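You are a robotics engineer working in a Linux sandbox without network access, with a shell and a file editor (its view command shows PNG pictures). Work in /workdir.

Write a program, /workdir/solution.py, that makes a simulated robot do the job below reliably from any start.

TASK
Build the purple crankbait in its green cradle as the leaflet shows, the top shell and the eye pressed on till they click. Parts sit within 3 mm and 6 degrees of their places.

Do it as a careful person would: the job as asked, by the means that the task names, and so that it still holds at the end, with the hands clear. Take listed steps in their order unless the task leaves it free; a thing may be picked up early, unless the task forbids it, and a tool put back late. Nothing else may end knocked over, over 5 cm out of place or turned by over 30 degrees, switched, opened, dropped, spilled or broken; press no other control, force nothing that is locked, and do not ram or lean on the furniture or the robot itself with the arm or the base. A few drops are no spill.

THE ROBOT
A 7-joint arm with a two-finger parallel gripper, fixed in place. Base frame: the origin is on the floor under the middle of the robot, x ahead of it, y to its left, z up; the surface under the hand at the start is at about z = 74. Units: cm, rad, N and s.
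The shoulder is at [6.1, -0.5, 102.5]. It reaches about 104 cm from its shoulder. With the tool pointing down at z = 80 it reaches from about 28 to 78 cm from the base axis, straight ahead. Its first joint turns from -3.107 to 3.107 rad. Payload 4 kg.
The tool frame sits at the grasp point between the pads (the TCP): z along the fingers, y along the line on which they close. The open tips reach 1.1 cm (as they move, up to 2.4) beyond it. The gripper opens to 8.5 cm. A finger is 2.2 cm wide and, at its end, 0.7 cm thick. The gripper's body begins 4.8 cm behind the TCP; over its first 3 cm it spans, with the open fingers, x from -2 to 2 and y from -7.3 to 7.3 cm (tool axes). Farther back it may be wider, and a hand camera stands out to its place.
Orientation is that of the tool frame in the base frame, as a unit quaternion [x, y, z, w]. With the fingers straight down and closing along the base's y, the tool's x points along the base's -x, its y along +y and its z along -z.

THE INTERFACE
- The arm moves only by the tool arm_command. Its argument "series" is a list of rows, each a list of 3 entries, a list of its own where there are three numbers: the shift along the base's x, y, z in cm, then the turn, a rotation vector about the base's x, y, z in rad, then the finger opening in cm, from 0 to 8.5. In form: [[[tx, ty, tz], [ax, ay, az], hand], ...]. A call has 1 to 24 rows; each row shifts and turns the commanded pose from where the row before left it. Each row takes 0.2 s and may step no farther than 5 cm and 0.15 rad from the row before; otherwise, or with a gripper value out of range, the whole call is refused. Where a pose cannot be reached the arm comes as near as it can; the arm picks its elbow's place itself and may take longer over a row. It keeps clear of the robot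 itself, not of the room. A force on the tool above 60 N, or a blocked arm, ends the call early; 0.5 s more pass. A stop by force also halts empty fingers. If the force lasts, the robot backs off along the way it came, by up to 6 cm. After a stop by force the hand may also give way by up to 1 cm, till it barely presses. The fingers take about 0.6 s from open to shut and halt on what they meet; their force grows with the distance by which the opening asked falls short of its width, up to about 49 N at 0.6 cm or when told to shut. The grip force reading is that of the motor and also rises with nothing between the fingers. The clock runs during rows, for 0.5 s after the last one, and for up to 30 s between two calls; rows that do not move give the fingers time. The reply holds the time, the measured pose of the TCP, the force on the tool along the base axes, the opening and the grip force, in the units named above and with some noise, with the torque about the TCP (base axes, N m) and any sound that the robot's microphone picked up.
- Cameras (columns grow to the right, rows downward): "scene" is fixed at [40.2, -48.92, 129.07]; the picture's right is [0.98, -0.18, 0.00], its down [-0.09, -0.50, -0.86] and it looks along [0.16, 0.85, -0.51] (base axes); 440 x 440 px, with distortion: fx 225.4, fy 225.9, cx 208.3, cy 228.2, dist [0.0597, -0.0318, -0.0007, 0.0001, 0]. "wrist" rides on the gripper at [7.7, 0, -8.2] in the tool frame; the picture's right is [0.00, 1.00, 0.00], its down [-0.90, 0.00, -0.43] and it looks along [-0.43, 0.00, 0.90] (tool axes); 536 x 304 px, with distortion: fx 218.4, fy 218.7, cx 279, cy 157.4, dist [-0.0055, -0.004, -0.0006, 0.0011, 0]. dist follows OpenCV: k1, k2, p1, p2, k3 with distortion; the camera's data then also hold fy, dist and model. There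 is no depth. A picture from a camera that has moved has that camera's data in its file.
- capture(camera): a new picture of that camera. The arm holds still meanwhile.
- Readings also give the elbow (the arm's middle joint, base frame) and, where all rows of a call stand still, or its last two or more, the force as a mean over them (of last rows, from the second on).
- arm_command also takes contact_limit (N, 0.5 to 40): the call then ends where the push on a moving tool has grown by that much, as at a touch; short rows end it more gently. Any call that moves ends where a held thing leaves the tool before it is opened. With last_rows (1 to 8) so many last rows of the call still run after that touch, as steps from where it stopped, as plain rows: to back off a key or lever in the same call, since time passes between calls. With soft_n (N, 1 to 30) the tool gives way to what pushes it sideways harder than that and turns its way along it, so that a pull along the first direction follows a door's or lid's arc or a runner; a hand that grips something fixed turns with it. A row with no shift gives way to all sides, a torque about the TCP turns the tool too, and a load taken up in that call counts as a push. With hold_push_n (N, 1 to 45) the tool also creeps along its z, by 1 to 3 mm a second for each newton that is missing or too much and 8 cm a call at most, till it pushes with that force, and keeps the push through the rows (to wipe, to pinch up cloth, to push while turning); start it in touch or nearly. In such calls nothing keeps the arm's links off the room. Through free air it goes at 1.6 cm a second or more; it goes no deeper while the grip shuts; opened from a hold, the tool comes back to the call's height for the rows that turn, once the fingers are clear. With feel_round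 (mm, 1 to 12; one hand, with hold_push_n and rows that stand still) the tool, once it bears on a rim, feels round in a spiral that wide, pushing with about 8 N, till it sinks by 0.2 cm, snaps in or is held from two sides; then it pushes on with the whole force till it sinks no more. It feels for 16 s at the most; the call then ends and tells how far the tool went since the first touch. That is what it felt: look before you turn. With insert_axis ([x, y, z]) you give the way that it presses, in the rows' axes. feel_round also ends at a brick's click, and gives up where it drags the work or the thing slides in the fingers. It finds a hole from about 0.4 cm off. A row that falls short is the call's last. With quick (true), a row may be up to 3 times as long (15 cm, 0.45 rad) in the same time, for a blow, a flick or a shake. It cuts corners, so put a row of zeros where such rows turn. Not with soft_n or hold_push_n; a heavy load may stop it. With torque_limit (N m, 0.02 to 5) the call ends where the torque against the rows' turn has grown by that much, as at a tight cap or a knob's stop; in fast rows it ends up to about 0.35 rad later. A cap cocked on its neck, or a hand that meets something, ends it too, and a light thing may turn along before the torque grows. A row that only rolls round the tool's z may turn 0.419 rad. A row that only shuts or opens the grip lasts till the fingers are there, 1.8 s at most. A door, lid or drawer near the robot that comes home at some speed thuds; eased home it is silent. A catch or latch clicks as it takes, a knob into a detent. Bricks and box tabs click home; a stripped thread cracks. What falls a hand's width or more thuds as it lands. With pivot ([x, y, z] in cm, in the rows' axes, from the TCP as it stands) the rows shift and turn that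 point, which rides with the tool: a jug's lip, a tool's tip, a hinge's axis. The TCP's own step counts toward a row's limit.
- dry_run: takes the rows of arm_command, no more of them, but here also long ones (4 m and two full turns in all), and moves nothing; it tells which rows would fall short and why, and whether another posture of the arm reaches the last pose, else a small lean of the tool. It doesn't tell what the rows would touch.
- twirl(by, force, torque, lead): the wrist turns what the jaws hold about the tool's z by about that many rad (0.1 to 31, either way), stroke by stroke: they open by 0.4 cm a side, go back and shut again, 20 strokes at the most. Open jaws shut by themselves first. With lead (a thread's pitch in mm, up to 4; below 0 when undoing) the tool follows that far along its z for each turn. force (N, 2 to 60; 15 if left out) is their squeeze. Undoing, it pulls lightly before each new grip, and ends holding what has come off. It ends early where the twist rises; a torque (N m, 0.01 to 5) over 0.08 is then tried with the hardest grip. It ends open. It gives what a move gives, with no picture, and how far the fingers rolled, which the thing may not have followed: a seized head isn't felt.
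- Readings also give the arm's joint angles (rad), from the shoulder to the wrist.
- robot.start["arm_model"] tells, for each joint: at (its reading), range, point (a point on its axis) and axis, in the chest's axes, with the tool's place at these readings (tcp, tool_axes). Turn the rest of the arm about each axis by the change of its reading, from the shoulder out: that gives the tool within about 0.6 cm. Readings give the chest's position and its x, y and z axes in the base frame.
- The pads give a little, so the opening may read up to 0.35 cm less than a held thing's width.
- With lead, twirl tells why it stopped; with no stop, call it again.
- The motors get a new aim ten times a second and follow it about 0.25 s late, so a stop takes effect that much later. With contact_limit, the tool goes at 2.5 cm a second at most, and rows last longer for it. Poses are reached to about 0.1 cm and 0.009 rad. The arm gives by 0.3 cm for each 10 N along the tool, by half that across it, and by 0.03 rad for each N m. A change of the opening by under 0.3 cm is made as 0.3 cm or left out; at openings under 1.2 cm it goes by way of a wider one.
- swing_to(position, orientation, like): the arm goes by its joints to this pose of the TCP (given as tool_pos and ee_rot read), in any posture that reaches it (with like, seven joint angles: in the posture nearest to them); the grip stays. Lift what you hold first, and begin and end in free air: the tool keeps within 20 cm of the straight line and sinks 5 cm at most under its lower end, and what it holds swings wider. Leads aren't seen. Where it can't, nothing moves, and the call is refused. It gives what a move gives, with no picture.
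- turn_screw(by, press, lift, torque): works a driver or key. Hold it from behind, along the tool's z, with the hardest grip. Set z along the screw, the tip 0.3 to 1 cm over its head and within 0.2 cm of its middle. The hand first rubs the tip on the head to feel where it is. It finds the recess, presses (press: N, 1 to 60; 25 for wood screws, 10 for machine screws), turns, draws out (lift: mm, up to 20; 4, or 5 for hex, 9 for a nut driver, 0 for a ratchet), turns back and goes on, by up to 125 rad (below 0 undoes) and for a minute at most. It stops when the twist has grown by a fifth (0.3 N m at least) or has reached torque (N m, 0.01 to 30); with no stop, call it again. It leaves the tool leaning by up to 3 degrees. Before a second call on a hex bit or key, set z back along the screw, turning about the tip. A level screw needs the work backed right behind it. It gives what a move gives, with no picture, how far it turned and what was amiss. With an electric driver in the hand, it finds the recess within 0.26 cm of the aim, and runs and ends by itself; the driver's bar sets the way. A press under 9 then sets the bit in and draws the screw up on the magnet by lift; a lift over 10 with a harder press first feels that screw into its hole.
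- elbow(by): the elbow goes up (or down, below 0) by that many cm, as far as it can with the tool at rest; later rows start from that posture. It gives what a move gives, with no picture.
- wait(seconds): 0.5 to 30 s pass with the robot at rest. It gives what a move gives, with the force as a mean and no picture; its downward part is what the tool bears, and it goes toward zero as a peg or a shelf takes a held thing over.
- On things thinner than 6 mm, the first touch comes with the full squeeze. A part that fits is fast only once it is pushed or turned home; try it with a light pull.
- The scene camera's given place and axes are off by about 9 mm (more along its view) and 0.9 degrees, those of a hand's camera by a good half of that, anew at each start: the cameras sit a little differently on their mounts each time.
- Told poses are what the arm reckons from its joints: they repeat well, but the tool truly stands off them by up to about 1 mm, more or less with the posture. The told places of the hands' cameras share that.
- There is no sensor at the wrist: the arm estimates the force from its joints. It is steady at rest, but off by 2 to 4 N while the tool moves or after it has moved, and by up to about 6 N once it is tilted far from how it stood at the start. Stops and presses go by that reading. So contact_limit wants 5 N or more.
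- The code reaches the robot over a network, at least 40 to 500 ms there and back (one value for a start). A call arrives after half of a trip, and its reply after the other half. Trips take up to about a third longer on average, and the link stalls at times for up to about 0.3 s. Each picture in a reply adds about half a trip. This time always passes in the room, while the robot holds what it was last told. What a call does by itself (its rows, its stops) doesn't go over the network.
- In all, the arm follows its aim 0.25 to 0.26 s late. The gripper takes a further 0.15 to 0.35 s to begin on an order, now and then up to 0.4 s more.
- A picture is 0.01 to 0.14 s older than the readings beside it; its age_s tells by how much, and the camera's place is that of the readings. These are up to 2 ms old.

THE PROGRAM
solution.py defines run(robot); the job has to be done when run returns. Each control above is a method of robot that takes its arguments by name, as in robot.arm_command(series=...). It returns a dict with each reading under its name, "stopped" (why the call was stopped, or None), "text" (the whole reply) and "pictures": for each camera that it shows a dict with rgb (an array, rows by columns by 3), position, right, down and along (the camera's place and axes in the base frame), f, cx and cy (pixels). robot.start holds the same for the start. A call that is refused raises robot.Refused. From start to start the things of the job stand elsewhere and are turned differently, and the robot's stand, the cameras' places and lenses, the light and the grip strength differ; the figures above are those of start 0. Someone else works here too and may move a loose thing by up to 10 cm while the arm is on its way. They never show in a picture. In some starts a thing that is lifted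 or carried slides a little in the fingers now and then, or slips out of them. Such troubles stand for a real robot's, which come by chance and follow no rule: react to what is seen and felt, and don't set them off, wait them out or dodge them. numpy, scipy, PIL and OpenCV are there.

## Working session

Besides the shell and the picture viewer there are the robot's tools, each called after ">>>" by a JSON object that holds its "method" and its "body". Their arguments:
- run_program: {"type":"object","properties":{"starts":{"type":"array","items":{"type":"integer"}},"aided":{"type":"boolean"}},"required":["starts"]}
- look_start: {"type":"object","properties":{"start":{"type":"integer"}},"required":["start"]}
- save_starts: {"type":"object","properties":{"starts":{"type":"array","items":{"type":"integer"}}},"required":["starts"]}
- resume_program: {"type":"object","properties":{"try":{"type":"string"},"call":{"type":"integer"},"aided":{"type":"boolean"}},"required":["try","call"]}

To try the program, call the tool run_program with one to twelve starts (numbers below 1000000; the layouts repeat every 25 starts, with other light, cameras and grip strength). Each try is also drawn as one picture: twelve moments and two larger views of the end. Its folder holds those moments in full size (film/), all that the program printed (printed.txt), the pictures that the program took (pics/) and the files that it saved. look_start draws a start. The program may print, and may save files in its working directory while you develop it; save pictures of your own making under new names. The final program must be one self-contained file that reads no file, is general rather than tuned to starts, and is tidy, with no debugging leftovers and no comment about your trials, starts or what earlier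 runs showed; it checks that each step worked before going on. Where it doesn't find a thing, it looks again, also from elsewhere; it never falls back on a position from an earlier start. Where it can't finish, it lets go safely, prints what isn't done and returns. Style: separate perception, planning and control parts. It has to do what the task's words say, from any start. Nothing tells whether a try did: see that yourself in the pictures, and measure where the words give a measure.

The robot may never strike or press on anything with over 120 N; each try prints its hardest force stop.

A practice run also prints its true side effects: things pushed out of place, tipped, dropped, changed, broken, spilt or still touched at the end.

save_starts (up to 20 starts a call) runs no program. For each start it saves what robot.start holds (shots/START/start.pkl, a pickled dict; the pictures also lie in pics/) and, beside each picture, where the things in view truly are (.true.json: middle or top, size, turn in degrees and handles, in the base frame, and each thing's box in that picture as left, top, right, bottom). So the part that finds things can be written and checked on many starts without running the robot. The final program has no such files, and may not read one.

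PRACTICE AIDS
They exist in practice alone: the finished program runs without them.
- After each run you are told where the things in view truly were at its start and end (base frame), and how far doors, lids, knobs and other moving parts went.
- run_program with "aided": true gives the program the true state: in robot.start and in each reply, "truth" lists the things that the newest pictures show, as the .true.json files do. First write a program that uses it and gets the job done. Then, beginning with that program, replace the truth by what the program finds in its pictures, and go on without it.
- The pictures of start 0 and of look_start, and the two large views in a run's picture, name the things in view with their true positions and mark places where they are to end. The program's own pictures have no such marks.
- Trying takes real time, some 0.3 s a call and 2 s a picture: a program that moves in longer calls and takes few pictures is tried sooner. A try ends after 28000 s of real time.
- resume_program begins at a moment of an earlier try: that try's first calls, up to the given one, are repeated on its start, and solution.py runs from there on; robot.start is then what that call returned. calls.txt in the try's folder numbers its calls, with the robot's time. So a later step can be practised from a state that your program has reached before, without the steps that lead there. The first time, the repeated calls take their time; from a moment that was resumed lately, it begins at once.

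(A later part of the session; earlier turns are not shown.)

>>> {"method": "run_program", "body": {"starts": [212,213,214,215,216,217,218,219,220,221,222,223]}}

```text
start 212: the program ran to its end; ended at 998 s after 438 calls; force stops 0; side effects: none; picture: runs/046_start212/film.png
truly, at the start (base frame, cm): lure cradle middle [34.7, -56.1, 75.2], turned -82.0 degrees; open lure shell middle [68.7, -53.9, 76.5], turned -19.0 degrees; rattle ball middle [13.8, -56.6, 76.5], turned -89.0 degrees; rattle ball middle [8.8, -56.7, 76.5], turned -89.0 degrees; lead ballast middle [14.0, -68.8, 76.7], turned -89.0 degrees; lead ballast middle [9.0, -68.8, 76.7], turned -89.0 degrees; brass swivel middle [13.9, -62.1, 76.5], turned -89.0 degrees; brass swivel middle [8.9, -62.2, 76.5], turned -89.0 degrees; brass swivel middle [3.9, -62.3, 76.5], turned -89.0 degrees; diving lip middle [2.5, -70.2, 77.2], turned -89.0 degrees; top lure shell middle [65.2, -68.0, 76.4], turned -51.0 degrees; crankbait eye middle [-0.2, -59.0, 76.3], turned -179.0 degrees; fittings board middle [7.9, -63.9, 75.2], turned -179.0 degrees
truly, at the end (base frame, cm): lure cradle middle [34.7, -56.1, 75.2], turned -83.0 degrees; open lure shell middle [34.8, -56.3, 76.7], turned -82.0 degrees; brass swivel middle [33.8, -48.2, 77.2], turned 98.0 degrees; brass swivel middle [32.3, -55.5, 77.2], turned -173.0 degrees; brass swivel middle [35.9, -64.4, 77.2], turned -82.0 degrees; diving lip middle [30.8, -48.8, 77.2], turned 143.0 degrees; top lure shell middle [34.8, -56.3, 77.9], turned -82.0 degrees; crankbait eye middle [34.1, -50.1, 78.6], turned -172.0 degrees; fittings board middle [7.9, -63.9, 75.2], turned -179.0 degrees; shell board middle [62.3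, -60.5, 75.3], turned 153.0 degrees; crankbait leaflet middle [34.0, -86.5, 87.3], turned -180.0 degrees
The crankbait is built.

start 213: the program ran to its end; ended at 1128 s after 493 calls; force stops 0; side effects: crankbait does not stay where it was left; picture: runs/046_start213/film.png
truly, at the start (base frame, cm): lure cradle middle [38.5, 57.3, 75.2], turned 126.0 degrees; open lure shell middle [8.7, 81.9, 76.6], turned 70.0 degrees; rattle ball middle [48.2, 38.8, 76.5], turned 36.0 degrees; rattle ball middle [51.1, 34.8, 76.5], turned 36.0 degrees; rattle ball middle [54.1, 30.7, 76.5], turned 36.0 degrees; lead ballast middle [58.1, 45.9, 76.7], turned 36.0 degrees; lead ballast middle [61.1, 41.9, 76.7], turned 36.0 degrees; brass swivel middle [52.7, 42.0, 76.5], turned 36.0 degrees; brass swivel middle [55.6, 38.0, 76.5], turned 36.0 degrees; brass swivel middle [58.6, 33.9, 76.5], turned 36.0 degrees; diving lip middle [65.8, 37.3, 77.2], turned 36.0 degrees; top lure shell middle [22.5, 83.5, 76.5], turned -71.0 degrees; crankbait eye middle [58.2, 28.7, 76.3], turned -54.0 degrees
truly, at the end (base frame, cm): lure cradle middle [38.6, 57.3, 75.2], turned 126.0 degrees; open lure shell middle [38.6, 57.5, 76.7], turned 126.0 degrees; brass swivel middle [43.2, 50.8, 77.2], turned -55.0 degrees; brass swivel middle [41.1, 57.9, 77.2], turned 35.0 degrees; brass swivel middle [33.9, 64.2, 77.2], turned 126.0 degrees; diving lip middle [45.5, 52.8, 77.2], turned -10.0 degrees; top lure shell middle [38.6, 57.5, 77.9], turned 126.0 degrees; crankbait eye middle [42.0, 52.3, 78.6], turned 36.0 degrees; fittings board middle [57.5, 38.2, 75.2], turned -54.0 degrees; crankbait leaflet middle [58.3, 78.1, 87.3], turned -45.0 degrees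; shell board middle [17.8, 81.9, 75.3], turned -71.0 degrees
Trouble: the part slipped out of the fingers
The crankbait is built.

start 214: the program ran to its end; ended at 927 s after 407 calls; force stops 0; side effects: none; picture: runs/046_start214/film.png
truly, at the start (base frame, cm): lure cradle middle [62.2, -0.4, 75.2], turned -77.0 degrees; open lure shell middle [51.5, 37.8, 76.1], turned -111.0 degrees; rattle ball middle [48.7, -23.6, 76.5], turned 0.0 degrees; rattle ball middle [48.6, -28.6, 76.5], turned 0.0 degrees; lead ballast middle [60.9, -23.7, 76.7], turned 0.0 degrees; lead ballast middle [60.8, -28.7, 76.7], turned 0.0 degrees; brass swivel middle [54.2, -23.7, 76.5], turned 0.0 degrees; brass swivel middle [54.2, -28.7, 76.5], turned 0.0 degrees; brass swivel middle [54.1, -33.7, 76.5], turned 0.0 degrees; diving lip middle [62.0, -35.2, 77.2], turned 0.0 degrees; top lure shell middle [65.4, 28.3, 76.5], turned -94.0 degrees; shell board middle [60.4, 28.6, 75.3], turned -94.0 degrees; crankbait leaflet middle [83.6, 0.4, 87.3], turned -90.0 degrees; fittings board middle [55.8, -29.7, 75.2], turned -90.0 degrees
truly, at the end (base frame, cm): lure cradle middle [62.2, -0.4, 75.2], turned -77.0 degrees; open lure shell middle [62.4, -0.3, 76.7], turned -77.0 degrees; brass swivel middle [60.8, 7.8, 77.2], turned 103.0 degrees; brass swivel middle [59.9, 0.2, 77.2], turned -167.0 degrees; brass swivel middle [64.2, -8.2, 77.2], turned -77.0 degrees; diving lip middle [57.7, 6.8, 77.2], turned 149.0 degrees; top lure shell middle [62.4, -0.3, 77.9], turned -77.0 degrees; crankbait eye middle [61.2, 5.8, 78.6], turned -167.0 degrees; crankbait leaflet middle [83.6, 0.4, 87.3], turned -90.0 degrees; shell board middle [60.4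, 28.6, 75.3], turned -94.0 degrees; fittings board middle [55.8, -29.6, 75.2], turned -90.0 degrees
The crankbait is built.

start 215: the program ran to its end; ended at 925 s after 421 calls; force stops 0; side effects: none; picture: runs/046_start215/film.png
truly, at the start (base frame, cm): lure cradle middle [57.8, -10.0, 75.2], turned -105.0 degrees; open lure shell middle [61.2, 28.6, 76.5], turned -89.0 degrees; rattle ball middle [52.4, -31.4, 76.5], turned -6.0 degrees; rattle ball middle [51.9, -36.3, 76.5], turned -6.0 degrees; rattle ball middle [51.3, -41.3, 76.5], turned -6.0 degrees; lead ballast middle [64.5, -32.6, 76.7], turned -6.0 degrees; lead ballast middle [64.0, -37.6, 76.7], turned -6.0 degrees; brass swivel middle [57.9, -31.9, 76.5], turned -6.0 degrees; brass swivel middle [57.4, -36.9, 76.5], turned -6.0 degrees; brass swivel middle [56.8, -41.9, 76.5], turned -6.0 degrees; diving lip middle [64.5, -44.2, 77.2], turned -6.0 degrees; top lure shell middle [69.8, 23.7, 76.5], turned -98.0 degrees; crankbait eye middle [53.1, -45.5, 76.3], turned -96.0 degrees
truly, at the end (base frame, cm): lure cradle middle [57.8, -10.0, 75.2], turned -105.0 degrees; brass swivel middle [60.3, -2.1, 77.2], turned 74.0 degrees; brass swivel middle [56.0, -8.4, 77.2], turned 164.0 degrees; diving lip middle [57.2, -1.6, 77.2], turned 120.0 degrees; top lure shell middle [57.9, -10.0, 77.9], turned -106.0 degrees; crankbait eye middle [59.8, -4.1, 78.6], turned -18.0 degrees; crankbait leaflet middle [84.7, -19.8, 87.3], turned -85.0 degrees; shell board middle [69.4, 23.7, 75.3], turned -99.0 degrees; fittings board middle [58.9, -38.0, 75.2], turned -96.0 degrees
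The crankbait is built.

start 216: the program ran to its end; ended at 962 s after 401 calls; force stops 0; side effects: none; picture: runs/046_start216/film.png
truly, at the start (base frame, cm): lure cradle middle [55.0, -0.2, 75.2], turned -179.0 degrees; open lure shell middle [62.8, 21.3, 76.5], turned 28.0 degrees; rattle ball middle [51.4, -26.5, 76.5], turned 17.0 degrees; rattle ball middle [52.9, -31.3, 76.5], turned 17.0 degrees; rattle ball middle [54.3, -36.1, 76.5], turned 17.0 degrees; lead ballast middle [63.1, -22.9, 76.7], turned 17.0 degrees; lead ballast middle [64.5, -27.7, 76.7], turned 17.0 degrees; brass swivel middle [56.7, -24.9, 76.5], turned 17.0 degrees; brass swivel middle [58.1, -29.7, 76.5], turned 17.0 degrees; brass swivel middle [59.6, -34.4, 76.5], turned 17.0 degrees; diving lip middle [67.6, -33.6, 77.2], turned 17.0 degrees; top lure shell middle [70.1, 33.8, 76.3], turned -165.0 degrees; crankbait eye middle [57.6, -39.2, 76.3], turned -73.0 degrees; shell board middle [70.6, 27.6, 75.3], turned -85.0 degrees
truly, at the end (base frame, cm): lure cradle middle [55.0, -0.2, 75.2], turned -179.0 degrees; open lure shell middle [55.0, -0.1, 76.7], turned -180.0 degrees; brass swivel middle [63.2, -0.3, 77.2], turned -3.0 degrees; brass swivel middle [56.0, 2.2, 77.2], turned 90.0 degrees; brass swivel middle [46.8, -0.2, 77.2], turned 180.0 degrees; diving lip middle [62.9, 2.9, 77.2], turned 44.0 degrees; top lure shell middle [55.0, -0.1, 77.9], turned -180.0 degrees; crankbait eye middle [61.2, -0.3, 78.6], turned -90.0 degrees; crankbait leaflet middle [86.5, -6.0, 87.3], turned -90.0 degrees; shell board middle [70.6, 27.6, 75.3], turned -85.0 degrees; fittings board middle [60.0, -30.1, 75.2], turned -73.0 degrees
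The crankbait is built.

start 217: the program ran to its end; ended at 1017 s after 441 calls; force stops 0; side effects: none; picture: runs/046_start217/film.png
truly, at the start (base frame, cm): lure cradle middle [27.9, -61.4, 75.2], turned -88.0 degrees; open lure shell middle [58.6, -50.7, 76.4], turned 141.0 degrees; rattle ball middle [14.9, -56.0, 76.5], turned -93.0 degrees; rattle ball middle [9.9, -55.8, 76.5], turned -93.0 degrees; lead ballast middle [14.4, -68.2, 76.7], turned -93.0 degrees; lead ballast middle [9.4, -68.0, 76.7], turned -93.0 degrees; brass swivel middle [14.7, -61.5, 76.5], turned -93.0 degrees; brass swivel middle [4.7, -61.1, 76.5], turned -93.0 degrees; diving lip middle [2.8, -68.9, 77.2], turned -93.0 degrees; top lure shell middle [59.2, -66.4, 76.5], turned -174.0 degrees; towel tray middle [-40.7, -38.5, 75.1], turned 180.0 degrees; fittings board middle [8.6, -62.9, 75.2], turned 177.0 degrees
truly, at the end (base frame, cm): lure cradle middle [27.9, -61.4, 75.2], turned -88.0 degrees; open lure shell middle [27.9, -61.5, 76.7], turned -88.0 degrees; brass swivel middle [27.9, -53.3, 77.2], turned 92.0 degrees; brass swivel middle [25.6, -60.6, 77.2], turned -178.0 degrees; diving lip middle [24.7, -53.6, 77.2], turned 136.0 degrees; top lure shell middle [27.9, -61.5, 77.9], turned -88.0 degrees; crankbait eye middle [27.9, -55.3, 78.6], turned -177.0 degrees; fittings board middle [8.7, -62.9, 75.2], turned 177.0 degrees; crankbait leaflet middle [34.0, -86.5, 87.3], turned 180.0 degrees; shell board middle [56.4, -60.4, 75.3], turned -173.0 degrees
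The crankbait is built.

start 218: the program ran to its end; ended at 1077 s after 464 calls; force stops 0; side effects: none; picture: runs/046_start218/film.png
truly, at the start (base frame, cm): lure cradle middle [62.5, 6.5, 75.2], turned 2.0 degrees; open lure shell middle [50.2, 22.6, 76.1], turned -162.0 degrees; rattle ball middle [54.0, -14.7, 76.5], turned -1.0 degrees; rattle ball middle [53.9, -19.7, 76.5], turned -1.0 degrees; rattle ball middle [53.7, -24.7, 76.5], turned -1.0 degrees; lead ballast middle [66.2, -15.0, 76.7], turned -1.0 degrees; lead ballast middle [66.1, -20.0, 76.7], turned -1.0 degrees; brass swivel middle [59.5, -14.9, 76.5], turned -1.0 degrees; brass swivel middle [59.4, -19.9, 76.5], turned -1.0 degrees; brass swivel middle [59.3, -24.9, 76.5], turned -1.0 degrees; diving lip middle [67.1, -26.6, 77.2], turned -1.0 degrees; top lure shell middle [61.9, 33.4, 76.5], turned -69.0 degrees; shell board middle [57.2, 31.6, 75.3], turned -69.0 degrees
truly, at the end (base frame, cm): lure cradle middle [62.5, 6.5, 75.2], turned 2.0 degrees; open lure shell middle [62.7, 6.5, 76.7], turned 2.0 degrees; brass swivel middle [54.4, 6.3, 77.2], turned -178.0 degrees; brass swivel middle [61.7, 4.2, 77.2], turned -88.0 degrees; diving lip middle [54.8, 3.3, 77.2], turned -134.0 degrees; top lure shell middle [62.7, 6.5, 77.9], turned 2.0 degrees; crankbait eye middle [56.5, 6.4, 78.6], turned -88.0 degrees; crankbait leaflet middle [86.8, 2.9, 87.3], turned -90.0 degrees; shell board middle [57.2, 31.6, 75.3], turned -69.0 degrees; fittings board middle [61.0, -20.9, 75.2], turned -92.0 degrees
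Trouble: the part slipped out of the fingers
The crankbait is built.

start 219: the program ran to its end; ended at 1369 s after 604 calls; force stops 0; side effects: none; picture: runs/046_start219/film.png
truly, at the start (base frame, cm): lure cradle middle [49.2, -43.5, 75.2], turned -135.0 degrees; open lure shell middle [67.1, -16.1, 76.6], turned 108.0 degrees; rattle ball middle [27.0, -54.3, 76.5], turned -37.0 degrees; rattle ball middle [24.0, -58.3, 76.5], turned -37.0 degrees; rattle ball middle [21.0, -62.3, 76.5], turned -37.0 degrees; brass swivel middle [31.4, -57.7, 76.5], turned -37.0 degrees; brass swivel middle [28.4, -61.6, 76.5], turned -37.0 degrees; brass swivel middle [25.4, -65.6, 76.5], turned -37.0 degrees; diving lip middle [30.8, -71.6, 77.2], turned -37.0 degrees; top lure shell middle [72.7, -29.0, 76.5], turned -129.0 degrees; crankbait eye middle [20.3, -66.8, 76.3], turned -127.0 degrees
truly, at the end (base frame, cm): lure cradle middle [49.2, -43.5, 75.2], turned -135.0 degrees; brass swivel middle [55.2, -37.9, 77.2], turned 45.0 degrees; brass swivel middle [48.5, -41.2, 77.2], turned 132.0 degrees; diving lip middle [52.8, -36.0, 77.2], turned 90.0 degrees; top lure shell middle [49.2, -43.6, 77.9], turned -135.0 degrees; crankbait eye middle [53.8, -39.4, 78.6], turned -44.0 degrees; crankbait leaflet middle [68.9, -60.5, 87.3], turned -134.0 degrees; shell board middle [68.8, -25.8, 75.3], turned -129.0 degrees; fittings board middle [29.1, -63.5, 75.2], turned -127.0 degrees
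Trouble: the part slipped out of the fingers
Trouble: the part slipped out of the fingers
The crankbait is built.

start 220: the program ran to its end; ended at 1131 s after 537 calls; force stops 0; side effects: none; picture: runs/046_start220/film.png
truly, at the start (base frame, cm): lure cradle middle [38.8, -47.9, 75.2], turned 166.0 degrees; open lure shell middle [56.0, -16.3, 76.1], turned -20.0 degrees; rattle ball middle [18.7, -56.4, 76.5], turned -42.0 degrees; rattle ball middle [11.9, -63.8, 76.5], turned -42.0 degrees; lead ballast middle [27.7, -64.6, 76.7], turned -42.0 degrees; lead ballast middle [24.3, -68.3, 76.7], turned -42.0 degrees; brass swivel middle [22.8, -60.1, 76.5], turned -42.0 degrees; brass swivel middle [19.4, -63.8, 76.5], turned -42.0 degrees; brass swivel middle [16.0, -67.5, 76.5], turned -42.0 degrees; diving lip middle [20.8, -73.9, 77.2], turned -42.0 degrees; top lure shell middle [62.0, -31.7, 76.5], turned -143.0 degrees; crankbait eye middle [10.9, -68.2, 76.3], turned -132.0 degrees; fittings board middle [19.9, -65.7, 75.2], turned -132.0 degrees
truly, at the end (base frame, cm): lure cradle middle [38.8, -47.9, 75.2], turned 166.0 degrees; open lure shell middle [39.0, -47.8, 76.7], turned 166.0 degrees; brass swivel middle [46.9, -50.0, 77.2], turned -15.0 degrees; brass swivel middle [40.6, -45.9, 77.2], turned 76.0 degrees; diving lip middle [47.4, -46.9, 77.2], turned 30.0 degrees; top lure shell middle [39.0, -47.8, 77.9], turned 166.0 degrees; crankbait eye middle [44.9, -49.5, 78.6], turned -104.0 degrees; crankbait leaflet middle [60.8, -68.3, 87.3], turned -137.0 degrees; shell board middle [56.3, -27.6, 75.3], turned -133.0 degrees; fittings board middle [19.9, -65.7, 75.2], turned -132.0 degrees
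The crankbait is built.

start 221: the program ran to its end; ended at 1099 s after 430 calls; force stops 0; side effects: none; picture: runs/046_start221/film.png
truly, at the start (base frame, cm): lure cradle middle [55.7, -4.8, 75.2], turned -116.0 degrees; open lure shell middle [58.2, 24.1, 76.7], turned -93.0 degrees; rattle ball middle [47.7, -28.6, 76.5], turned 8.0 degrees; rattle ball middle [48.4, -33.5, 76.5], turned 8.0 degrees; rattle ball middle [49.2, -38.5, 76.5], turned 8.0 degrees; lead ballast middle [59.8, -26.8, 76.7], turned 8.0 degrees; lead ballast middle [60.5, -31.7, 76.7], turned 8.0 degrees; brass swivel middle [53.2, -27.8, 76.5], turned 8.0 degrees; brass swivel middle [53.9, -32.7, 76.5], turned 8.0 degrees; brass swivel middle [54.6, -37.7, 76.5], turned 8.0 degrees; diving lip middle [62.6, -38.0, 77.2], turned 8.0 degrees; top lure shell middle [67.7, 23.6, 76.5], turned -93.0 degrees; crankbait eye middle [51.9, -42.1, 76.3], turned -82.0 degrees; fittings board middle [55.7, -33.5, 75.2], turned -82.0 degrees; crankbait leaflet middle [85.3, -13.0, 87.3], turned -94.0 degrees
truly, at the end (base frame, cm): lure cradle middle [55.7, -4.8, 75.2], turned -116.0 degrees; open lure shell middle [55.9, -4.8, 76.7], turned -116.0 degrees; brass swivel middle [59.8, 2.4, 77.2], turned 63.0 degrees; brass swivel middle [54.3, -2.8, 77.2], turned 154.0 degrees; diving lip middle [56.8, 3.6, 77.2], turned 108.0 degrees; top lure shell middle [55.9, -4.8, 77.9], turned -116.0 degrees; crankbait eye middle [58.8, 0.6, 78.6], turned -26.0 degrees; shell board middle [62.7, 23.9, 75.3], turned -93.0 degrees; crankbait leaflet middle [85.3, -13.0, 87.3], turned -94.0 degrees; fittings board middle [55.7, -33.3, 75.2], turned -82.0 degrees
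The crankbait is built.

start 222: the program ran to its end; ended at 960 s after 397 calls; force stops 0; side effects: none; picture: runs/046_start222/film.png
truly, at the start (base frame, cm): lure cradle middle [60.1, 0.8, 75.2], turned -23.0 degrees; open lure shell middle [51.8, 42.6, 76.1], turned -144.0 degrees; rattle ball middle [51.9, -18.7, 76.5], turned -3.0 degrees; rattle ball middle [51.6, -23.7, 76.5], turned -3.0 degrees; rattle ball middle [51.4, -28.7, 76.5], turned -3.0 degrees; lead ballast middle [64.0, -19.3, 76.7], turned -3.0 degrees; lead ballast middle [63.8, -24.3, 76.7], turned -3.0 degrees; brass swivel middle [57.4, -19.0, 76.5], turned -3.0 degrees; brass swivel middle [57.1, -24.0, 76.5], turned -3.0 degrees; brass swivel middle [56.9, -29.0, 76.5], turned -3.0 degrees; diving lip middle [64.7, -30.9, 77.2], turned -3.0 degrees; top lure shell middle [47.8, 27.0, 75.9], turned 164.0 degrees; crankbait eye middle [53.4, -32.8, 76.3], turned -93.0 degrees; fittings board middle [58.8, -25.1, 75.2], turned -93.0 degrees
truly, at the end (base frame, cm): lure cradle middle [60.1, 0.8, 75.2], turned -24.0 degrees; open lure shell middle [60.2, 0.8, 76.7], turned -23.0 degrees; brass swivel middle [52.8, 4.2, 77.2], turned 157.0 degrees; brass swivel middle [58.3, -0.8, 77.2], turned -113.0 degrees; brass swivel middle [67.8, -2.4, 77.2], turned -23.0 degrees; diving lip middle [51.8, 1.3, 77.2], turned -159.0 degrees; top lure shell middle [60.2, 0.8, 77.9], turned -23.0 degrees; crankbait eye middle [54.6, 3.4, 78.6], turned -113.0 degrees; crankbait leaflet middle [86.1, 4.7, 87.3], turned -90.0 degrees; shell board middle [57.0, 31.6, 75.3], turned -113.0 degrees; fittings board middle [58.8, -25.0, 75.2], turned -93.0 degrees
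The crankbait is built.

start 223: the program ran to its end; ended at 1042 s after 413 calls; force stops 0; side effects: none; picture: runs/046_start223/film.png
truly, at the start (base frame, cm): lure cradle middle [41.3, -48.3, 75.2], turned -33.0 degrees; open lure shell middle [68.5, -17.2, 76.5], turned -16.0 degrees; rattle ball middle [20.9, -56.4, 76.5], turned -26.0 degrees; rattle ball middle [18.7, -60.9, 76.5], turned -26.0 degrees; rattle ball middle [16.5, -65.4, 76.5], turned -26.0 degrees; lead ballast middle [31.9, -61.8, 76.7], turned -26.0 degrees; lead ballast middle [29.7, -66.3, 76.7], turned -26.0 degrees; brass swivel middle [25.9, -58.9, 76.5], turned -26.0 degrees; brass swivel middle [23.7, -63.4, 76.5], turned -26.0 degrees; brass swivel middle [21.5, -67.8, 76.5], turned -26.0 degrees; diving lip middle [27.9, -72.7, 77.2], turned -26.0 degrees; top lure shell middle [69.7, -31.7, 76.5], turned -153.0 degrees; crankbait eye middle [16.7, -70.0, 76.3], turned -116.0 degrees; fittings board middle [24.7, -65.0, 75.2], turned -116.0 degrees
truly, at the end (base frame, cm): lure cradle middle [41.3, -48.4, 75.2], turned -33.0 degrees; open lure shell middle [41.5, -48.4, 76.7], turned -34.0 degrees; brass swivel middle [34.7, -43.7, 77.2], turned 146.0 degrees; brass swivel middle [39.3, -49.7, 77.2], turned -124.0 degrees; brass swivel middle [48.2, -53.0, 77.2], turned -34.0 degrees; diving lip middle [33.2, -46.5, 77.2], turned -168.0 degrees; top lure shell middle [41.5, -48.4, 77.9], turned -34.0 degrees; crankbait eye middle [36.5, -44.8, 78.6], turned -123.0 degrees; fittings board middle [24.7, -65.0, 75.2], turned -116.0 degrees; shell board middle [67.4, -27.3, 75.3], turned -153.0 degrees; crankbait leaflet middle [73.8, -59.2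, 87.3], turned -131.0 degrees
The crankbait is built.
```

View /workdir/runs/046_start213/film.png

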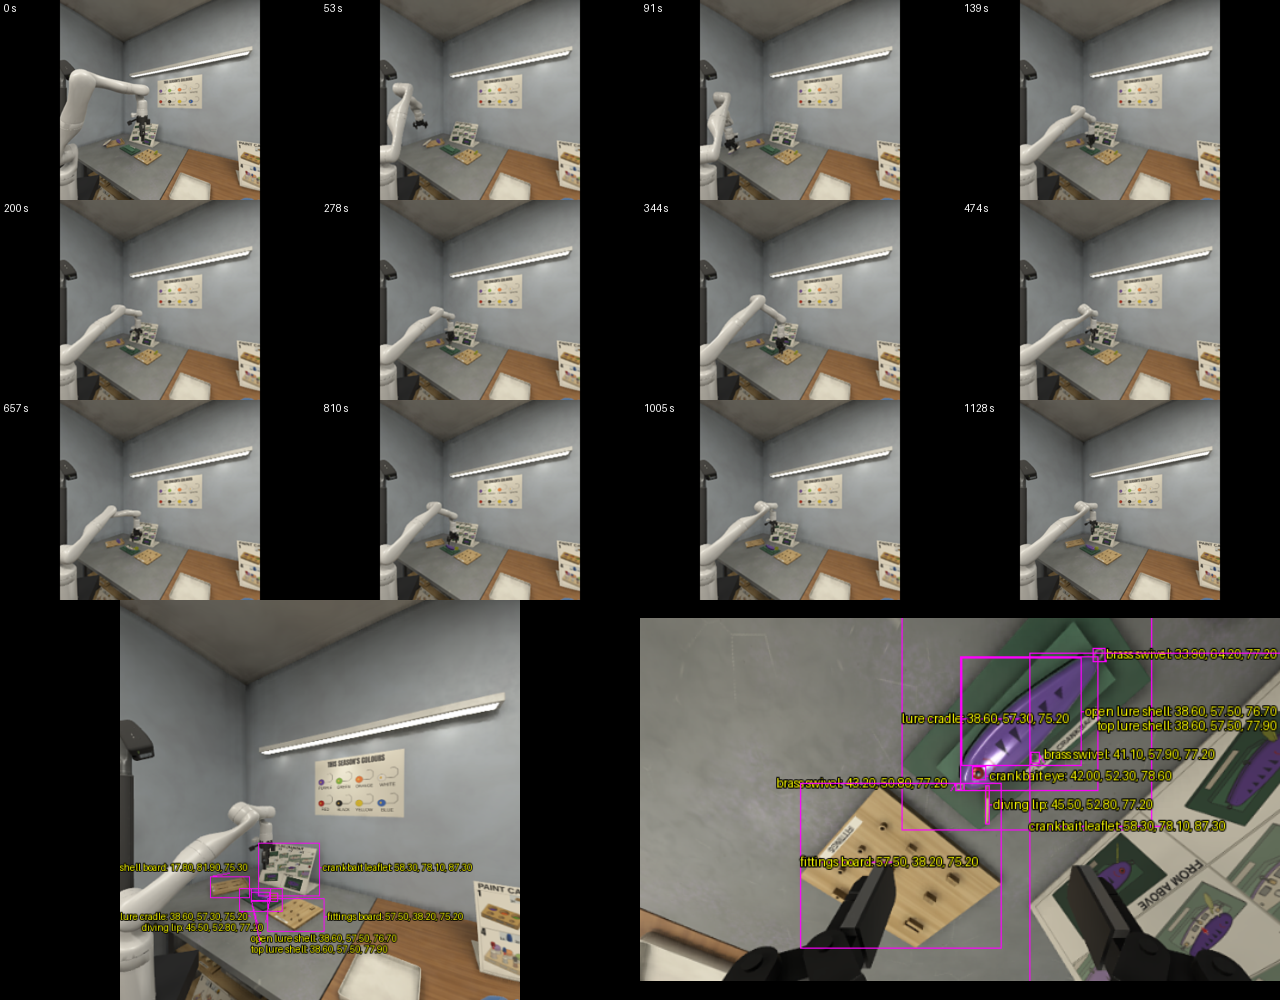

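```bash
cd /workdir && ls -la src dev && ls *.md 2>/dev/null; ls runs/046_start213/pics | wc -l; tail -60 runs/046_start213/calls.txt | cut -c1-160
```

```text
dev:
total 272
drwxr-xr-x 2 agent agent 4096 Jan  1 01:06 .
drwxr-xr-x 8 agent agent 4096 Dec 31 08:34 ..
-rw-r--r-- 1 agent agent 1556 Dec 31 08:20 ba.py
-rw-r--r-- 1 agent agent  858 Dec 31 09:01 crop.py
-rw-r--r-- 1 agent agent 1601 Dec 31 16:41 dv.py
-rw-r--r-- 1 agent agent  163 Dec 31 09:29 ed.py
-rwxr-xr-x 1 agent agent  297 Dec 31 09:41 lg.sh
-rwxr-xr-x 1 agent agent  113 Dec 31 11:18 mk.sh
-rw-r--r-- 1 agent agent  657 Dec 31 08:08 mont.py
-rw-r--r-- 1 agent agent 2039 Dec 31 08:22 o1.py
-rw-r--r-- 1 agent agent 1841 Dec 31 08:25 o2.py
-rw-r--r-- 1 agent agent  766 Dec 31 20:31 o_calm.py
-rw-r--r-- 1 agent agent 1218 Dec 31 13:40 o_drop.py
-rw-r--r-- 1 agent agent  416 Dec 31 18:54 o_end.py
-rw-r--r-- 1 agent agent 2681 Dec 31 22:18 o_lip.py
-rw-r--r-- 1 agent agent  770 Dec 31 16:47 o_pitch.py
-rw-r--r-- 1 agent agent  681 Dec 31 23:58 o_tail.py
-rw-r--r-- 1 agent agent  463 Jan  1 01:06 o_top.py
-rw-r--r-- 1 agent agent 1575 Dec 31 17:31 o_turn.py
-rw-r--r-- 1 agent agent 2228 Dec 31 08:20 off.py
-rw-r--r-- 1 agent agent 1018 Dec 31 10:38 old_parts.py
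-rw-r--r-- 1 agent agent 1285 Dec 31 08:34 prof.py
-rw-r--r-- 1 agent agent 1375 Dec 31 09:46 slides.py
-rw-r--r-- 1 agent agent  542 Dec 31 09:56 state.py
-rw-r--r-- 1 agent agent 1482 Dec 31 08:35 t1.py
-rw-r--r-- 1 agent agent  610 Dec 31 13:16 t10.py
-rw-r--r-- 1 agent agent 1109 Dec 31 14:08 t11.py
-rw-r--r-- 1 agent agent  779 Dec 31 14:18 t12.py
-rw-r--r-- 1 agent agent 1838 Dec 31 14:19 t13.py
-rw-r--r-- 1 agent agent 1248 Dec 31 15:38 t14.py
-rw-r--r-- 1 agent agent 1474 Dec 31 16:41 t15.py
-rw-r--r-- 1 agent agent  926 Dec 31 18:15 t16.py
-rw-r--r-- 1 agent agent 1511 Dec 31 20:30 t17.py
-rw-r--r-- 1 agent agent  854 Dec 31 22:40 t18.py
-rw-r--r-- 1 agent agent 1167 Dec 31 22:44 t19.py
-rw-r--r-- 1 agent agent 3678 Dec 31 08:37 t2.py
-rw-r--r-- 1 agent agent  648 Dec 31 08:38 t3.py
-rw-r--r-- 1 agent agent 1394 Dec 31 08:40 t4.py
-rw-r--r-- 1 agent agent 1780 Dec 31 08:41 t5.py
-rw-r--r-- 1 agent agent 2575 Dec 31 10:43 t6.py
-rw-r--r-- 1 agent agent 1561 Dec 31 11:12 t7.py
-rw-r--r-- 1 agent agent 1149 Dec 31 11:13 t8.py
-rw-r--r-- 1 agent agent  878 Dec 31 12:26 t9.py
-rw-r--r-- 1 agent agent 1061 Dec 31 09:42 tags.py
-rwxr-xr-x 1 agent agent  422 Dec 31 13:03 tr.sh
-rw-r--r-- 1 agent agent  463 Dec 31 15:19 where.py
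-rw-r--r-- 1 agent agent 5368 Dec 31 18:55 wrap.py
-rw-r--r-- 1 agent agent  368 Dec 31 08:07 x1.py
-rw-r--r-- 1 agent agent 8464 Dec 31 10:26 x10.py
-rw-r--r-- 1 agent agent  692 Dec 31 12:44 x11.py
-rw-r--r-- 1 agent agent  741 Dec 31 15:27 x12.py
-rw-r--r-- 1 agent agent  713 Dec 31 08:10 x2.py
-rw-r--r-- 1 agent agent 1810 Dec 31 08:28 x3.py
-rw-r--r-- 1 agent agent 1101 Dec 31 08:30 x4.py
-rw-r--r-- 1 agent agent  482 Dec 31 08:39 x5.py
-rw-r--r-- 1 agent agent 4807 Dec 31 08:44 x6.py
-rw-r--r-- 1 agent agent  316 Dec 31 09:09 x7.py
-rw-r--r-- 1 agent agent 8960 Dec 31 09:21 x8.py
-rw-r--r-- 1 agent agent 2598 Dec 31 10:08 x9.py
-rw-r--r-- 1 agent agent 1608 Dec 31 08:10 xlib.py
-rw-r--r-- 1 agent agent  606 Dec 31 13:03 z1.py
-rw-r--r-- 1 agent agent  807 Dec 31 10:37 zoom.py

src:
total 132
drwxr-xr-x 2 agent agent  4096 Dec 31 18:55 .
drwxr-xr-x 8 agent agent  4096 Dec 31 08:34 ..
-rw-r--r-- 1 agent agent  4021 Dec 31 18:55 10_geometry.py
-rw-r--r-- 1 agent agent  9303 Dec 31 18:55 20_shapes.py
-rw-r--r-- 1 agent agent  9888 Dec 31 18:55 30_vision.py
-rw-r--r-- 1 agent agent  7776 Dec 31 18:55 35_search.py
-rw-r--r-- 1 agent agent 11243 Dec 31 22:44 37_parts.py
-rw-r--r-- 1 agent agent  6886 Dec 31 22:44 38_site.py
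-rw-r--r-- 1 agent agent  4327 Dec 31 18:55 40_kin.py
-rw-r--r-- 1 agent agent 12426 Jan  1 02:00 45_plan.py
-rw-r--r-- 1 agent agent  7524 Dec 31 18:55 60_arm.py
-rw-r--r-- 1 agent agent 10440 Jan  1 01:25 65_eyes.py
-rw-r--r-- 1 agent agent  9080 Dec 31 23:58 70_hands.py
-rw-r--r-- 1 agent agent 10497 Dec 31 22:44 80_job.py
172
434 738.2 s arm_command
435 739.1 s arm_command
436 740.0 s arm_command
437 740.9 s arm_command
438 741.8 s arm_command
439 742.7 s arm_command
440 743.6 s arm_command
441 744.9 s arm_command
442 745.8 s arm_command
443 747.1 s arm_command
444 753.4 s swing_to
445 755.2 s arm_command
446 755.4 s capture
447 756.4 s arm_command
448 758.1 s arm_command
449 759.6 s arm_command
450 760.9 s arm_command
451 762.0 s arm_command
452 766.9 s arm_command
453 767.1 s capture
454 768.9 s arm_command
455 770.0 s arm_command
456 772.7 s arm_command
457 774.5 s arm_command
458 776.0 s arm_command
459 777.1 s arm_command
460 780.6 s swing_to
461 782.2 s arm_command
462 782.4 s capture
463 786.6 s arm_command
464 786.8 s capture
465 791.1 s arm_command
466 791.3 s capture
467 793.6 s arm_command
468 794.5 s arm_command
469 799.9 s arm_command
470 800.8 s arm_command
471 801.7 s arm_command
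472 802.6 s arm_command
473 803.7 s arm_command
474 804.6 s arm_command
475 805.7 s arm_command
476 808.6 s swing_to
477 809.8 s arm_command
478 810.0 s capture
479 814.2 s arm_command
480 814.4 s capture
481 818.7 s arm_command
482 818.9 s capture
483 820.8 s arm_command
484 851.5 s wait
485 882.2 s wait
486 912.9 s wait
487 943.6 s wait
488 974.3 s wait
489 1005.0 s wait
490 1035.7 s wait
491 1066.4 s wait
492 1097.1 s wait
493 1127.8 s wait
```

```bash
cd /workdir; cat dev/o_calm.py dev/o_end.py dev/mk.sh
```

```text
def _build(self):
    arm,hands=self.arm,self.hands
    arm.opening=0
    def watch(label,n=6):
        out=[]
        for _ in range(n):
            r=SPY.wait(seconds=0.5); out.append([t['tilt'] for t in r.get('truth') or [] if 'lead' in t['name']])
        print('\n'+label,np.array(out).T.tolist())
    self.eyes.look(); watch('start')
    lure=Pose.level(40.7,-45.6,77.2,105*DEG)
    for x,depth in [(1.3,0.1),(1.3,0.5),(1.3,1.2),(-3.5,1.2),(4,1.2)]:
        hands.feel(lure*Pose((x,0,SHELL_DEPTH))); top=arm.aim
        arm.follow(arm.line(top.shifted(-depth*Z),0.05)); watch('held %s %s F%.0f'%(x,depth,arm.force[2]),10)
        arm.follow(arm.line(top.shifted(0.5*Z),0.05)); watch('after')
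        arm.lift(2)
Job.build=_build
Site.undone=lambda self:['x']

def _wait(self,seconds):
    STACK.append('end'); out=[]
    for k in range(int(seconds/30)+1):
        if k: SPY.wait(seconds=30)
        JOB.eyes.look(); out.append([t['tilt'] for t in SPY.truth or [] if 'lead' in t['name']])
    try:
        for row in np.array(out).T:
            if np.ptp(row)>1: print('rock',row.tolist())
    except Exception as e: print(out)
    print('nball',len(out[-1]))
Arm.wait=_wait
#!/bin/bash
cd /workdir; cat src/*.py dev/wrap.py $@ > solution.py; python -c "exec(open('solution.py').read())"
```

```bash
cd /workdir && cat src/80_job.py src/70_hands.py
```

```text
# ======================================================================================
# The job
# ======================================================================================

def rings(*radii):
    return [radius * direction(k * np.pi / 4)[:2] for radius in radii for k in (0, 4, 2, 6, 1, 5, 3, 7)]


# Shifts, in a part's own frame, that are tried in turn where it catches on the rim of its seat.
LENGTHWISE = [(x, 0) for x in (0, 0.13, -0.13, 0.26, -0.26, 0.4, -0.4)]
SHIFTS = {
    OPEN_SHELL: [(0, 0)] + rings(0.2),
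    BALLAST: LENGTHWISE, BALL: LENGTHWISE[:3], SWIVEL: LENGTHWISE,
    LIP: [(x, y) for xs, ys in [((0, 0.2), (0, 0.06, -0.06)), ((0.1,), (0.12, -0.12, 0.19, -0.19)),
                                ((0.4,), (0, 0.07, -0.07))] for x in xs for y in ys],
    TOP_SHELL: [LIP_SLOT.R[:2, :2] @ (along, across) for along, acrosses in
                [(0, (0.04, 0.1, -0.02, 0.07, 0.01, 0.16, -0.08)), (0.12, (0.07, 0)), (-0.12, (0.07, 0))]
                for across in acrosses],
    EYE: [(0, 0)] + rings(0.11, 0.22, 0.33)}


class Job:
    """Does the next step that is still open, and after a trouble looks at everything anew."""

    MOST_TROUBLES = 24
    MOST_ATTEMPTS = 14
    RATTLE_TIME = 300  # for which the loose weights may go on rocking in the closed lure

    def __init__(self, robot):
        self.site, self.arm = Site(), Arm(robot)
        self.eyes = Eyes(robot, self.arm, self.site)
        self.planner = Planner(self.arm.kinematics, self.site)
        self.hands = Hands(self.arm, self.eyes, self.planner, self.site)
        self.failures = (Trouble, robot.Refused)
        self.clicks_before_eye = 0
        self.shaken = False

    def build(self):
        for _ in range(self.MOST_TROUBLES):
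            try:
                self.hands.empty()
                self.survey()
                while self.site.undone():
                    self.next_step()
                return
            except self.failures as trouble:
                print(f"Trouble: {trouble}")
                if isinstance(trouble, Hopeless):
                    return

    def withdraw(self):
        """Lets go of anything that is held and takes the hand clear of the work."""
        for step in (self.hands.empty, self.hands.empty, lambda: self.arm.rise(TABLE + 22)):
            try:
                step()
            except self.failures as trouble:
                print(f"Trouble: {trouble}")

    def survey(self):
        site, eyes = self.site, self.eyes
        if not eyes.calibrated:
            eyes.calibrate()
        elif not site.shell_seated:
            eyes.find(CRADLE, site.at[CRADLE].p)
        cradle = site.at[CRADLE].p
        for thing, aside, outward in [(TOP_SHELL, 0.48, 10), (OPEN_SHELL, 0.52, 10), (BOARD, -0.45, 0)]:
            if thing is not OPEN_SHELL or not site.top_laid:
                eyes.find(thing, site.at[thing].p if thing in site.at else eyes.beside(cradle, aside, outward))
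            if thing is TOP_SHELL and site.top_shell_in_the_way():
                self.shaken = True
                self.hands.set_aside(TOP_SHELL)
        if SHELL_BOARD in site.at or not site.shell_seated:
            eyes.find_shell_board(site.at.get(SHELL_BOARD, site.at[TOP_SHELL]).p)

    def next_step(self):
        site = self.site
        waiting = [part for part in site.parts if part.seat is None]
        if not site.shell_seated:
            self.seat_open_shell()
        elif waiting and (waiting[0].kind is not EYE or site.top_pressed):
            self.seat_fitting(waiting[0])
        elif not site.top_laid:
            if self.fittings_sit_well():
                self.lay_top_shell()
        elif not site.top_pressed:
            self.press_top_shell()
        else:
            self.press_eye()

    def look_at_lure(self):
        """A close view of the lure, in which its pose is measured anew."""
        lure = self.site.lure
        self.arm.go(self.planner.stand_off(self.planner.tips_on(self.site.at[lure], self.arm.pose), 0, 8))
        view = self.eyes.look()
        if not self.eyes.track(lure, view, SETTLED):
            raise Trouble(f"the {lure.name} is not where it was")
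        return view

    def seat_open_shell(self):
        site, hands = self.site, self.hands
        hold = hands.take_shell(OPEN_SHELL, site.at[CRADLE] * SHELL_IN_CRADLE)
        hold = hands.bring(CRADLE, lambda base: self.planner.stand_off(base * SHELL_IN_CRADLE * hold.inverse()), hold)
        goal = site.at[CRADLE] * SHELL_IN_CRADLE
        hands.lower(goal, hold, 1.0, SHIFTS[OPEN_SHELL], 0.2)
        hands.let_go(1.0)
        site.update(OPEN_SHELL, goal)
        heights = [hands.height_at(goal * Pose((x, 0, 0))) for x in (-3, 2)]
        self.look_at_lure()
        pose = site.at[OPEN_SHELL]
        if np.abs(heights).max() > 0.3 or pose.distance(goal) > 0.45 or pose.angle(goal) > 3 * DEG:
            raise Trouble("the open shell does not sit in the cradle")
        site.face_z = goal.p[2] + np.mean(heights)
        site.update(OPEN_SHELL, pose)

    def seat_fitting(self, part):
        site, hands, kind = self.site, self.hands, part.kind
        if part.astray is not None and self.found_in_seat(part):
            return
        seat = site.free_seats(kind)[0]
        part.attempts += 1
        if part.attempts > self.MOST_ATTEMPTS:
            raise Hopeless(f"the {kind.name} cannot be brought into its seat")
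        grip = self.planner.seating_grip(part, seat)
        if part.astray is not None and (grip is None or grip.doubts):
            surest = self.planner.surest_grip(part, grip)
            if surest is not grip:
                return hands.turn_part(part, surest)
        if grip is None:
            part.astray = site.pose_of(part)
            raise Trouble(f"the {kind.name} lies where it cannot be gripped")
        hold = hands.take_part(part, grip)
        tool = grip.goal * hold.inverse()
        hands.bring(site.lure, lambda base: self.planner.stand_off(base * tool, 0 if kind is LIP else 1), hold)
        goal = site.at[site.lure] * grip.goal
        # The fingers may come down on the shell first; the part then drops the rest of the way.
        fingers_first = max(0, -lowest_tip(hold.inverse(), grip.width)) * (kind is not LIP)
        hands.lower(goal, hold, kind.depth + 0.35, SHIFTS[kind], (fingers_first + kind.depth) / 2)
        hands.let_go(0.4)
        site.left_at(part, goal.p)
        if self.sits_in(kind, seat):
            part.astray, part.seat = None, seat

    def found_in_seat(self, part):
        """Finds a fitting that is astray. True if it has fallen into a seat of its kind."""
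        site, kind = self.site, part.kind
        while True:
            self.eyes.find_part(part)
            lure = site.at[site.lure]
            seats = [seat for other in SEATS for seat in site.free_seats(other)
                     if (other is EYE) == site.top_laid and level_distance(lure(seat.p), part.astray.p) < 0.6]
            if not seats:
                return False
            if seats[0] in SEATS[kind] and self.sits_in(kind, seats[0]):
                part.astray, part.seat = None, seats[0]
                return True
            # An empty pocket can look like a grey part.
            if kind not in GREY_KINDS or self.hands.height_at(lure * seats[0]) > 0.25:
                self.eyes.find_part(part)
                return False
            part.not_at.append(part.astray.p)

    def sits_in(self, kind, seat):
        """Whether a fitting sits home in a seat, by feel and by sight."""
        pose = self.site.at[self.site.lure] * seat
        if kind in (BALLAST, BALL, SWIVEL) and not -0.3 < self.hands.height_at(pose) - kind.depth < 0.17:
            return False
        return kind in GREY_KINDS or self.eyes.shows_seated(kind, pose)

    def fittings_sit_well(self):
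        """Looks the filled shell over before it is closed; a part that is amiss counts as astray."""
        view = self.look_at_lure()
        inside = [part for part in self.site.parts if part.seat is not None]
        for part in inside:
            pose = self.site.pose_of(part)
            doubtful = self.shaken or part.kind.check([view], pose).score < part.kind.sure
            if doubtful and not self.sits_in(part.kind, part.seat):
                self.site.left_at(part, pose.p)
        self.shaken = False
        return all(part.seat is not None for part in inside)

    def lay_top_shell(self):
        site, hands = self.site, self.hands
        hold = hands.take_shell(TOP_SHELL, site.at[OPEN_SHELL])
        hold = hands.bring(OPEN_SHELL, lambda base: self.planner.stand_aside(base * hold.inverse()), hold)
        hands.lower(site.at[OPEN_SHELL], hold, 1.2, SHIFTS[TOP_SHELL], 0.36)
        hands.let_go(1.0)
        site.update(TOP_SHELL, site.at[OPEN_SHELL])
        seen = self.eyes.track(TOP_SHELL, self.eyes.look(), STANDING)
        if not seen or level_distance(site.at[TOP_SHELL].p, site.at[OPEN_SHELL].p) > 0.6:
            raise Trouble("the top shell does not lie on the open shell")
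        site.top_laid = True
        site.update(TOP_SHELL, site.at[OPEN_SHELL])

    def press_top_shell(self):
        site, clicks = self.site, self.arm.clicks
        for x in (-0.6, -3.8, 2.6, -0.6):
            if self.hands.feel(site.at[TOP_SHELL] * Pose((x, 0, SHELL_DEPTH))) < 0.8:
                self.arm.press()
            self.arm.lift(2.0)
            if self.arm.clicks > clicks:
                site.top_pressed, self.clicks_before_eye = True, self.arm.clicks
                return
        site.top_laid = False
        raise Trouble("the top shell did not click")

    def press_eye(self):
        eye = self.site.parts[-1]
        pose = self.site.pose_of(eye)
        height = self.hands.feel(pose * Pose(Z * EYE_HEAD[:, 2].max()))
        if self.arm.clicks == self.clicks_before_eye and height > -0.3:
            self.arm.press()
        self.arm.lift(2.0)
        if not self.sits_in(EYE, eye.seat):
            self.site.left_at(eye, pose.p)
            raise Trouble("the eye is not in its hole")
        if self.arm.clicks == self.clicks_before_eye:
            raise Trouble("the eye did not click")
        self.site.eye_pressed = True


def run(robot):
    job = Job(robot)
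    try:
        job.build()
    finally:
        job.withdraw()
    undone = job.site.undone()
    if not undone:
        job.arm.wait(job.RATTLE_TIME)
    print(f"Not done: {'; '.join(undone)}." if undone else "The crankbait is built.")


class Hands:
    """Picks things up, brings them to their places and feels how they sit."""

    def __init__(self, arm, eyes, planner, site):
        self.arm, self.eyes, self.planner, self.site = arm, eyes, planner, site
        self.load = self.taken_at = None

    def _take_up(self, load, grip):
        self.arm.grip(grip.width, grip.slack)
        self.load, self.taken_at = load, self.arm.pose
        self.arm.lift(1.5, 0.5)

    def let_go(self, by):
        self.load = None
        self.arm.release(by)
        self.arm.lift(3.0, 1.0)

    def empty(self):
        """After a trouble: puts what is held back where it was taken, or notes where it fell."""
        try:
            if self.arm.held_width is not None:
                self.arm.go(self.taken_at.shifted(2.5 * Z))
                self.arm.touch(self.taken_at.shifted(-2 * Z))
        except Trouble:
            if self.arm.held_width is not None:
                self.arm.touch(self.arm.aim.shifted(Z * (TABLE - self.arm.aim.p[2])), step=0.4)
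        if self.load is not None:
            self.site.left_at(self.load, self.arm.pose(Z * tip_reach(self.arm.gap)))
            self.let_go(1.0)

    def approach(self, thing, tool, opening):
        """Goes to where the hand can take something, and measures the thing in whose frame the tool is given."""
        self.arm.go(self.planner.stand_off(self.site.at[thing] * tool, up=4), opening)
        view = self.eyes.look()
        if not self.eyes.track(thing, view):
            raise Trouble(f"the {thing.name} is not where it was")
        return view

    def take_shell(self, shell, seat):
        """Picks a shell up so that it reaches a seat, after moving it nearer if need be. Gives the hold."""
        hold = self._grasp_shell(shell, seat)
        if hold is None:
            self.set_aside(shell)
            hold = self._grasp_shell(shell, seat)
        if hold is None:
            raise Trouble(f"no grip on the {shell.name} reaches its seat")
        return hold

    def set_aside(self, shell):
        """Moves a shell to a bare place on the table that is well within reach."""
        table = self.eyes.table_view(self.site.at[shell].p)
        hold = self._grasp_shell(shell, None)
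        if hold is None:
            raise Trouble(f"the {shell.name} cannot be gripped")
        lying = Pose(-Z * shell.solids[0][:, 2].min())
        goal = self.planner.bare_spot(table, self.arm.pose, lying * hold.inverse()) * lying
        self.arm.go((goal * hold.inverse()).shifted(4 * Z))
        hold = self.eyes.held_shell(shell, self.eyes.look(), [hold])
        self._set_down(goal * hold.inverse())
        self.site.update(shell, goal)

    def _set_down(self, tool):
        self.arm.move(tool.shifted(2 * Z))
        self.arm.touch(tool.shifted(-1.0 * Z))
        self.let_go(1.3)

    def _grasp_shell(self, shell, seat):
        """Tries the grips on a shell in turn. Gives its pose in the tool frame, or None."""
        for grip in self.planner.shell_grips(shell, seat)[:3 if seat else None]:
            self.approach(shell, grip.tool, grip.span + 0.7)
            pose = self.site.at[shell]
            self.arm.move(self.arm.kinematics.within_reach((pose * grip.tool).shifted(2.2 * Z)))
            try:
                self._straddle(shell, grip)
                hold = self.arm.pose.inverse() * pose
                self._take_up(shell, grip)
            except Missed:
                self.let_go(grip.span + 0.5 - self.arm.gap)
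                continue
            # A skew grip turns the shell in line with the fingers, wholly or in part.
            skew, pivot = wrap(2 * grip.tool.yaw) / 2, grip.tool(Z * tip_reach(grip.width)) * X
            guesses = [hold * Pose.level(*pivot, skew * share) * Pose(-pivot) for share in (0, 0.5, 1)]
            return self.eyes.held_shell(shell, self.eyes.look(), guesses, JUST_GRIPPED)
        return None

    def _straddle(self, shell, grip):
        """Lowers the fingers on both sides of a shell, less widely opened if something is in their way."""
        pose = self.site.at[shell]
        for narrow in (False, True):
            if narrow:
                self.arm.lift(0.4)
                self.arm.set_fingers(grip.span + 0.2)
            self.arm.touch(pose * grip.tool, step=0.3)
            if lowest_tip(pose.inverse() * self.arm.pose, self.arm.gap) < self.planner.SHELL_TIPS[shell][2]:
                return
        raise Missed(f"the fingers do not get down beside the {shell.name}")

    def take_part(self, part, grip):
        """Picks a fitting up. Gives its pose in the tool frame."""
        if part.astray is None:
            view = self.approach(BOARD, part.home * grip.tool, grip.span)
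            if part.kind.check([view], self.site.pose_of(part)).score < 0.7 * part.kind.sure:
                part.astray = self.site.pose_of(part)
                raise Trouble(f"the {part.kind.name} is not at its place on the board")
        pose, at_home = self.site.pose_of(part), part.astray is None
        part.astray, tool = pose, pose * grip.tool
        try:
            self._reach_down(tool, grip.span, at_home)
            miss = tool.step_to(self.arm.pose)[:3] * [1, 0, 1]
            if np.linalg.norm(miss) > 0.3:
                raise Missed(f"the fingers do not get down beside the {part.kind.name}")
            self._take_up(part, grip)
        except Missed:
            part.note_miss(pose.p, tool.R)
            self.let_go(grip.span - self.arm.gap)
            raise
        return grip.hold.shifted(-miss)

    def _reach_down(self, tool, opening, at_home):
        """Lowers the open fingers round a fitting; by feel, unless it stands free at its home."""
        if at_home:
            self.arm.move(tool.shifted(3.2 * Z))
            return self.arm.settle(tool)
        self.arm.go(tool.shifted(5 * Z), opening)
        self.arm.settle(tool.shifted(3.2 * Z))
        if self.arm.touch(tool):
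            self.arm.rest()

    def turn_part(self, part, grip):
        """Sets a fitting down on the bare table, as nearly upright as its grip allows."""
        table = self.eyes.table_view(part.astray.p)
        hold = self.take_part(part, grip)
        lowest = min(grip.goal(part.kind.cloud)[:, 2].min(), lowest_tip(grip.goal * hold.inverse(), grip.width))
        lying = grip.goal.shifted(-Z * lowest)
        goal = self.planner.bare_spot(table, self.arm.pose, lying * hold.inverse()) * lying
        self.arm.go((goal * hold.inverse()).shifted(4 * Z))
        self._set_down(goal * hold.inverse())
        self.site.left_at(part, goal.p)
        part.set_downs += 1

    def bring(self, base, stance, hold):
        """Carries the load to a stance, given by the pose of its base, and measures that. Gives the hold."""
        for _ in range(3):
            self.arm.go(stance(self.site.at[base]))
            view = self.eyes.look()
            if isinstance(self.load, Thing):
                hold = self.eyes.held_shell(self.load, view, [hold])
            if self.eyes.track(base, view, STANDING if base is CRADLE else SETTLED):
                return hold
            self.eyes.find(base, self.site.at[base].p)
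        raise Trouble(f"the {base.name} is not seen from close by")

    def lower(self, goal, hold, start, shifts, low_enough):
        """Lowers the load from a height over its goal, with one shift after another while it catches.

        True if it came low enough; else it is left in touch where it came lowest.
        """
        heights = []
        self.arm.move((goal * hold.inverse()).shifted(Z * (start + 1.8)))
        for k, shift in enumerate(shifts):
            if isinstance(self.load, Thing) and k % 3 == 0:
                self.arm.move((goal * hold.inverse()).shifted(Z * (start + 0.2)))
                hold = self.eyes.held_shell(self.load, self.eyes.look(), [hold])
            heights.append(self._touch_down(goal * Pose((*shift, 0)) * hold.inverse(), start))
            if heights[-1] < low_enough:
                return True
        lowest = np.argmin(heights + 0.3 * np.linalg.norm(shifts, axis=1))
        return self._touch_down(goal * Pose((*shifts[lowest], 0)) * hold.inverse(), start) < low_enough

    def _touch_down(self, tool, start):
        """How far above a pose the tool is stopped on its way down."""
        self.arm.settle(tool.shifted(Z * start))
        self.arm.touch(tool.shifted(-0.7 * Z))
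        return self.arm.pose.p[2] - tool.p[2]

    def feel(self, spot, start=2.9):
        """Sets the shut fingertips down on a spot. Gives how far above it they touch."""
        tool = self.planner.tips_on(spot, self.arm.pose)
        if self.arm.pose.distance(tool) > 8 or self.arm.pose.angle(tool) > 0.6:
            self.arm.go(tool.shifted(4 * Z), 0)
        if self.arm.opening > 0:
            self.arm.set_fingers(0)
        self.arm.move(tool.shifted(Z * start))
        self.arm.touch(tool.shifted(-0.7 * Z))
        return self.arm.pose.p[2] - tool.p[2]

    def height_at(self, spot):
        height = self.feel(spot)
        self.arm.lift(2.9)
        return height
```

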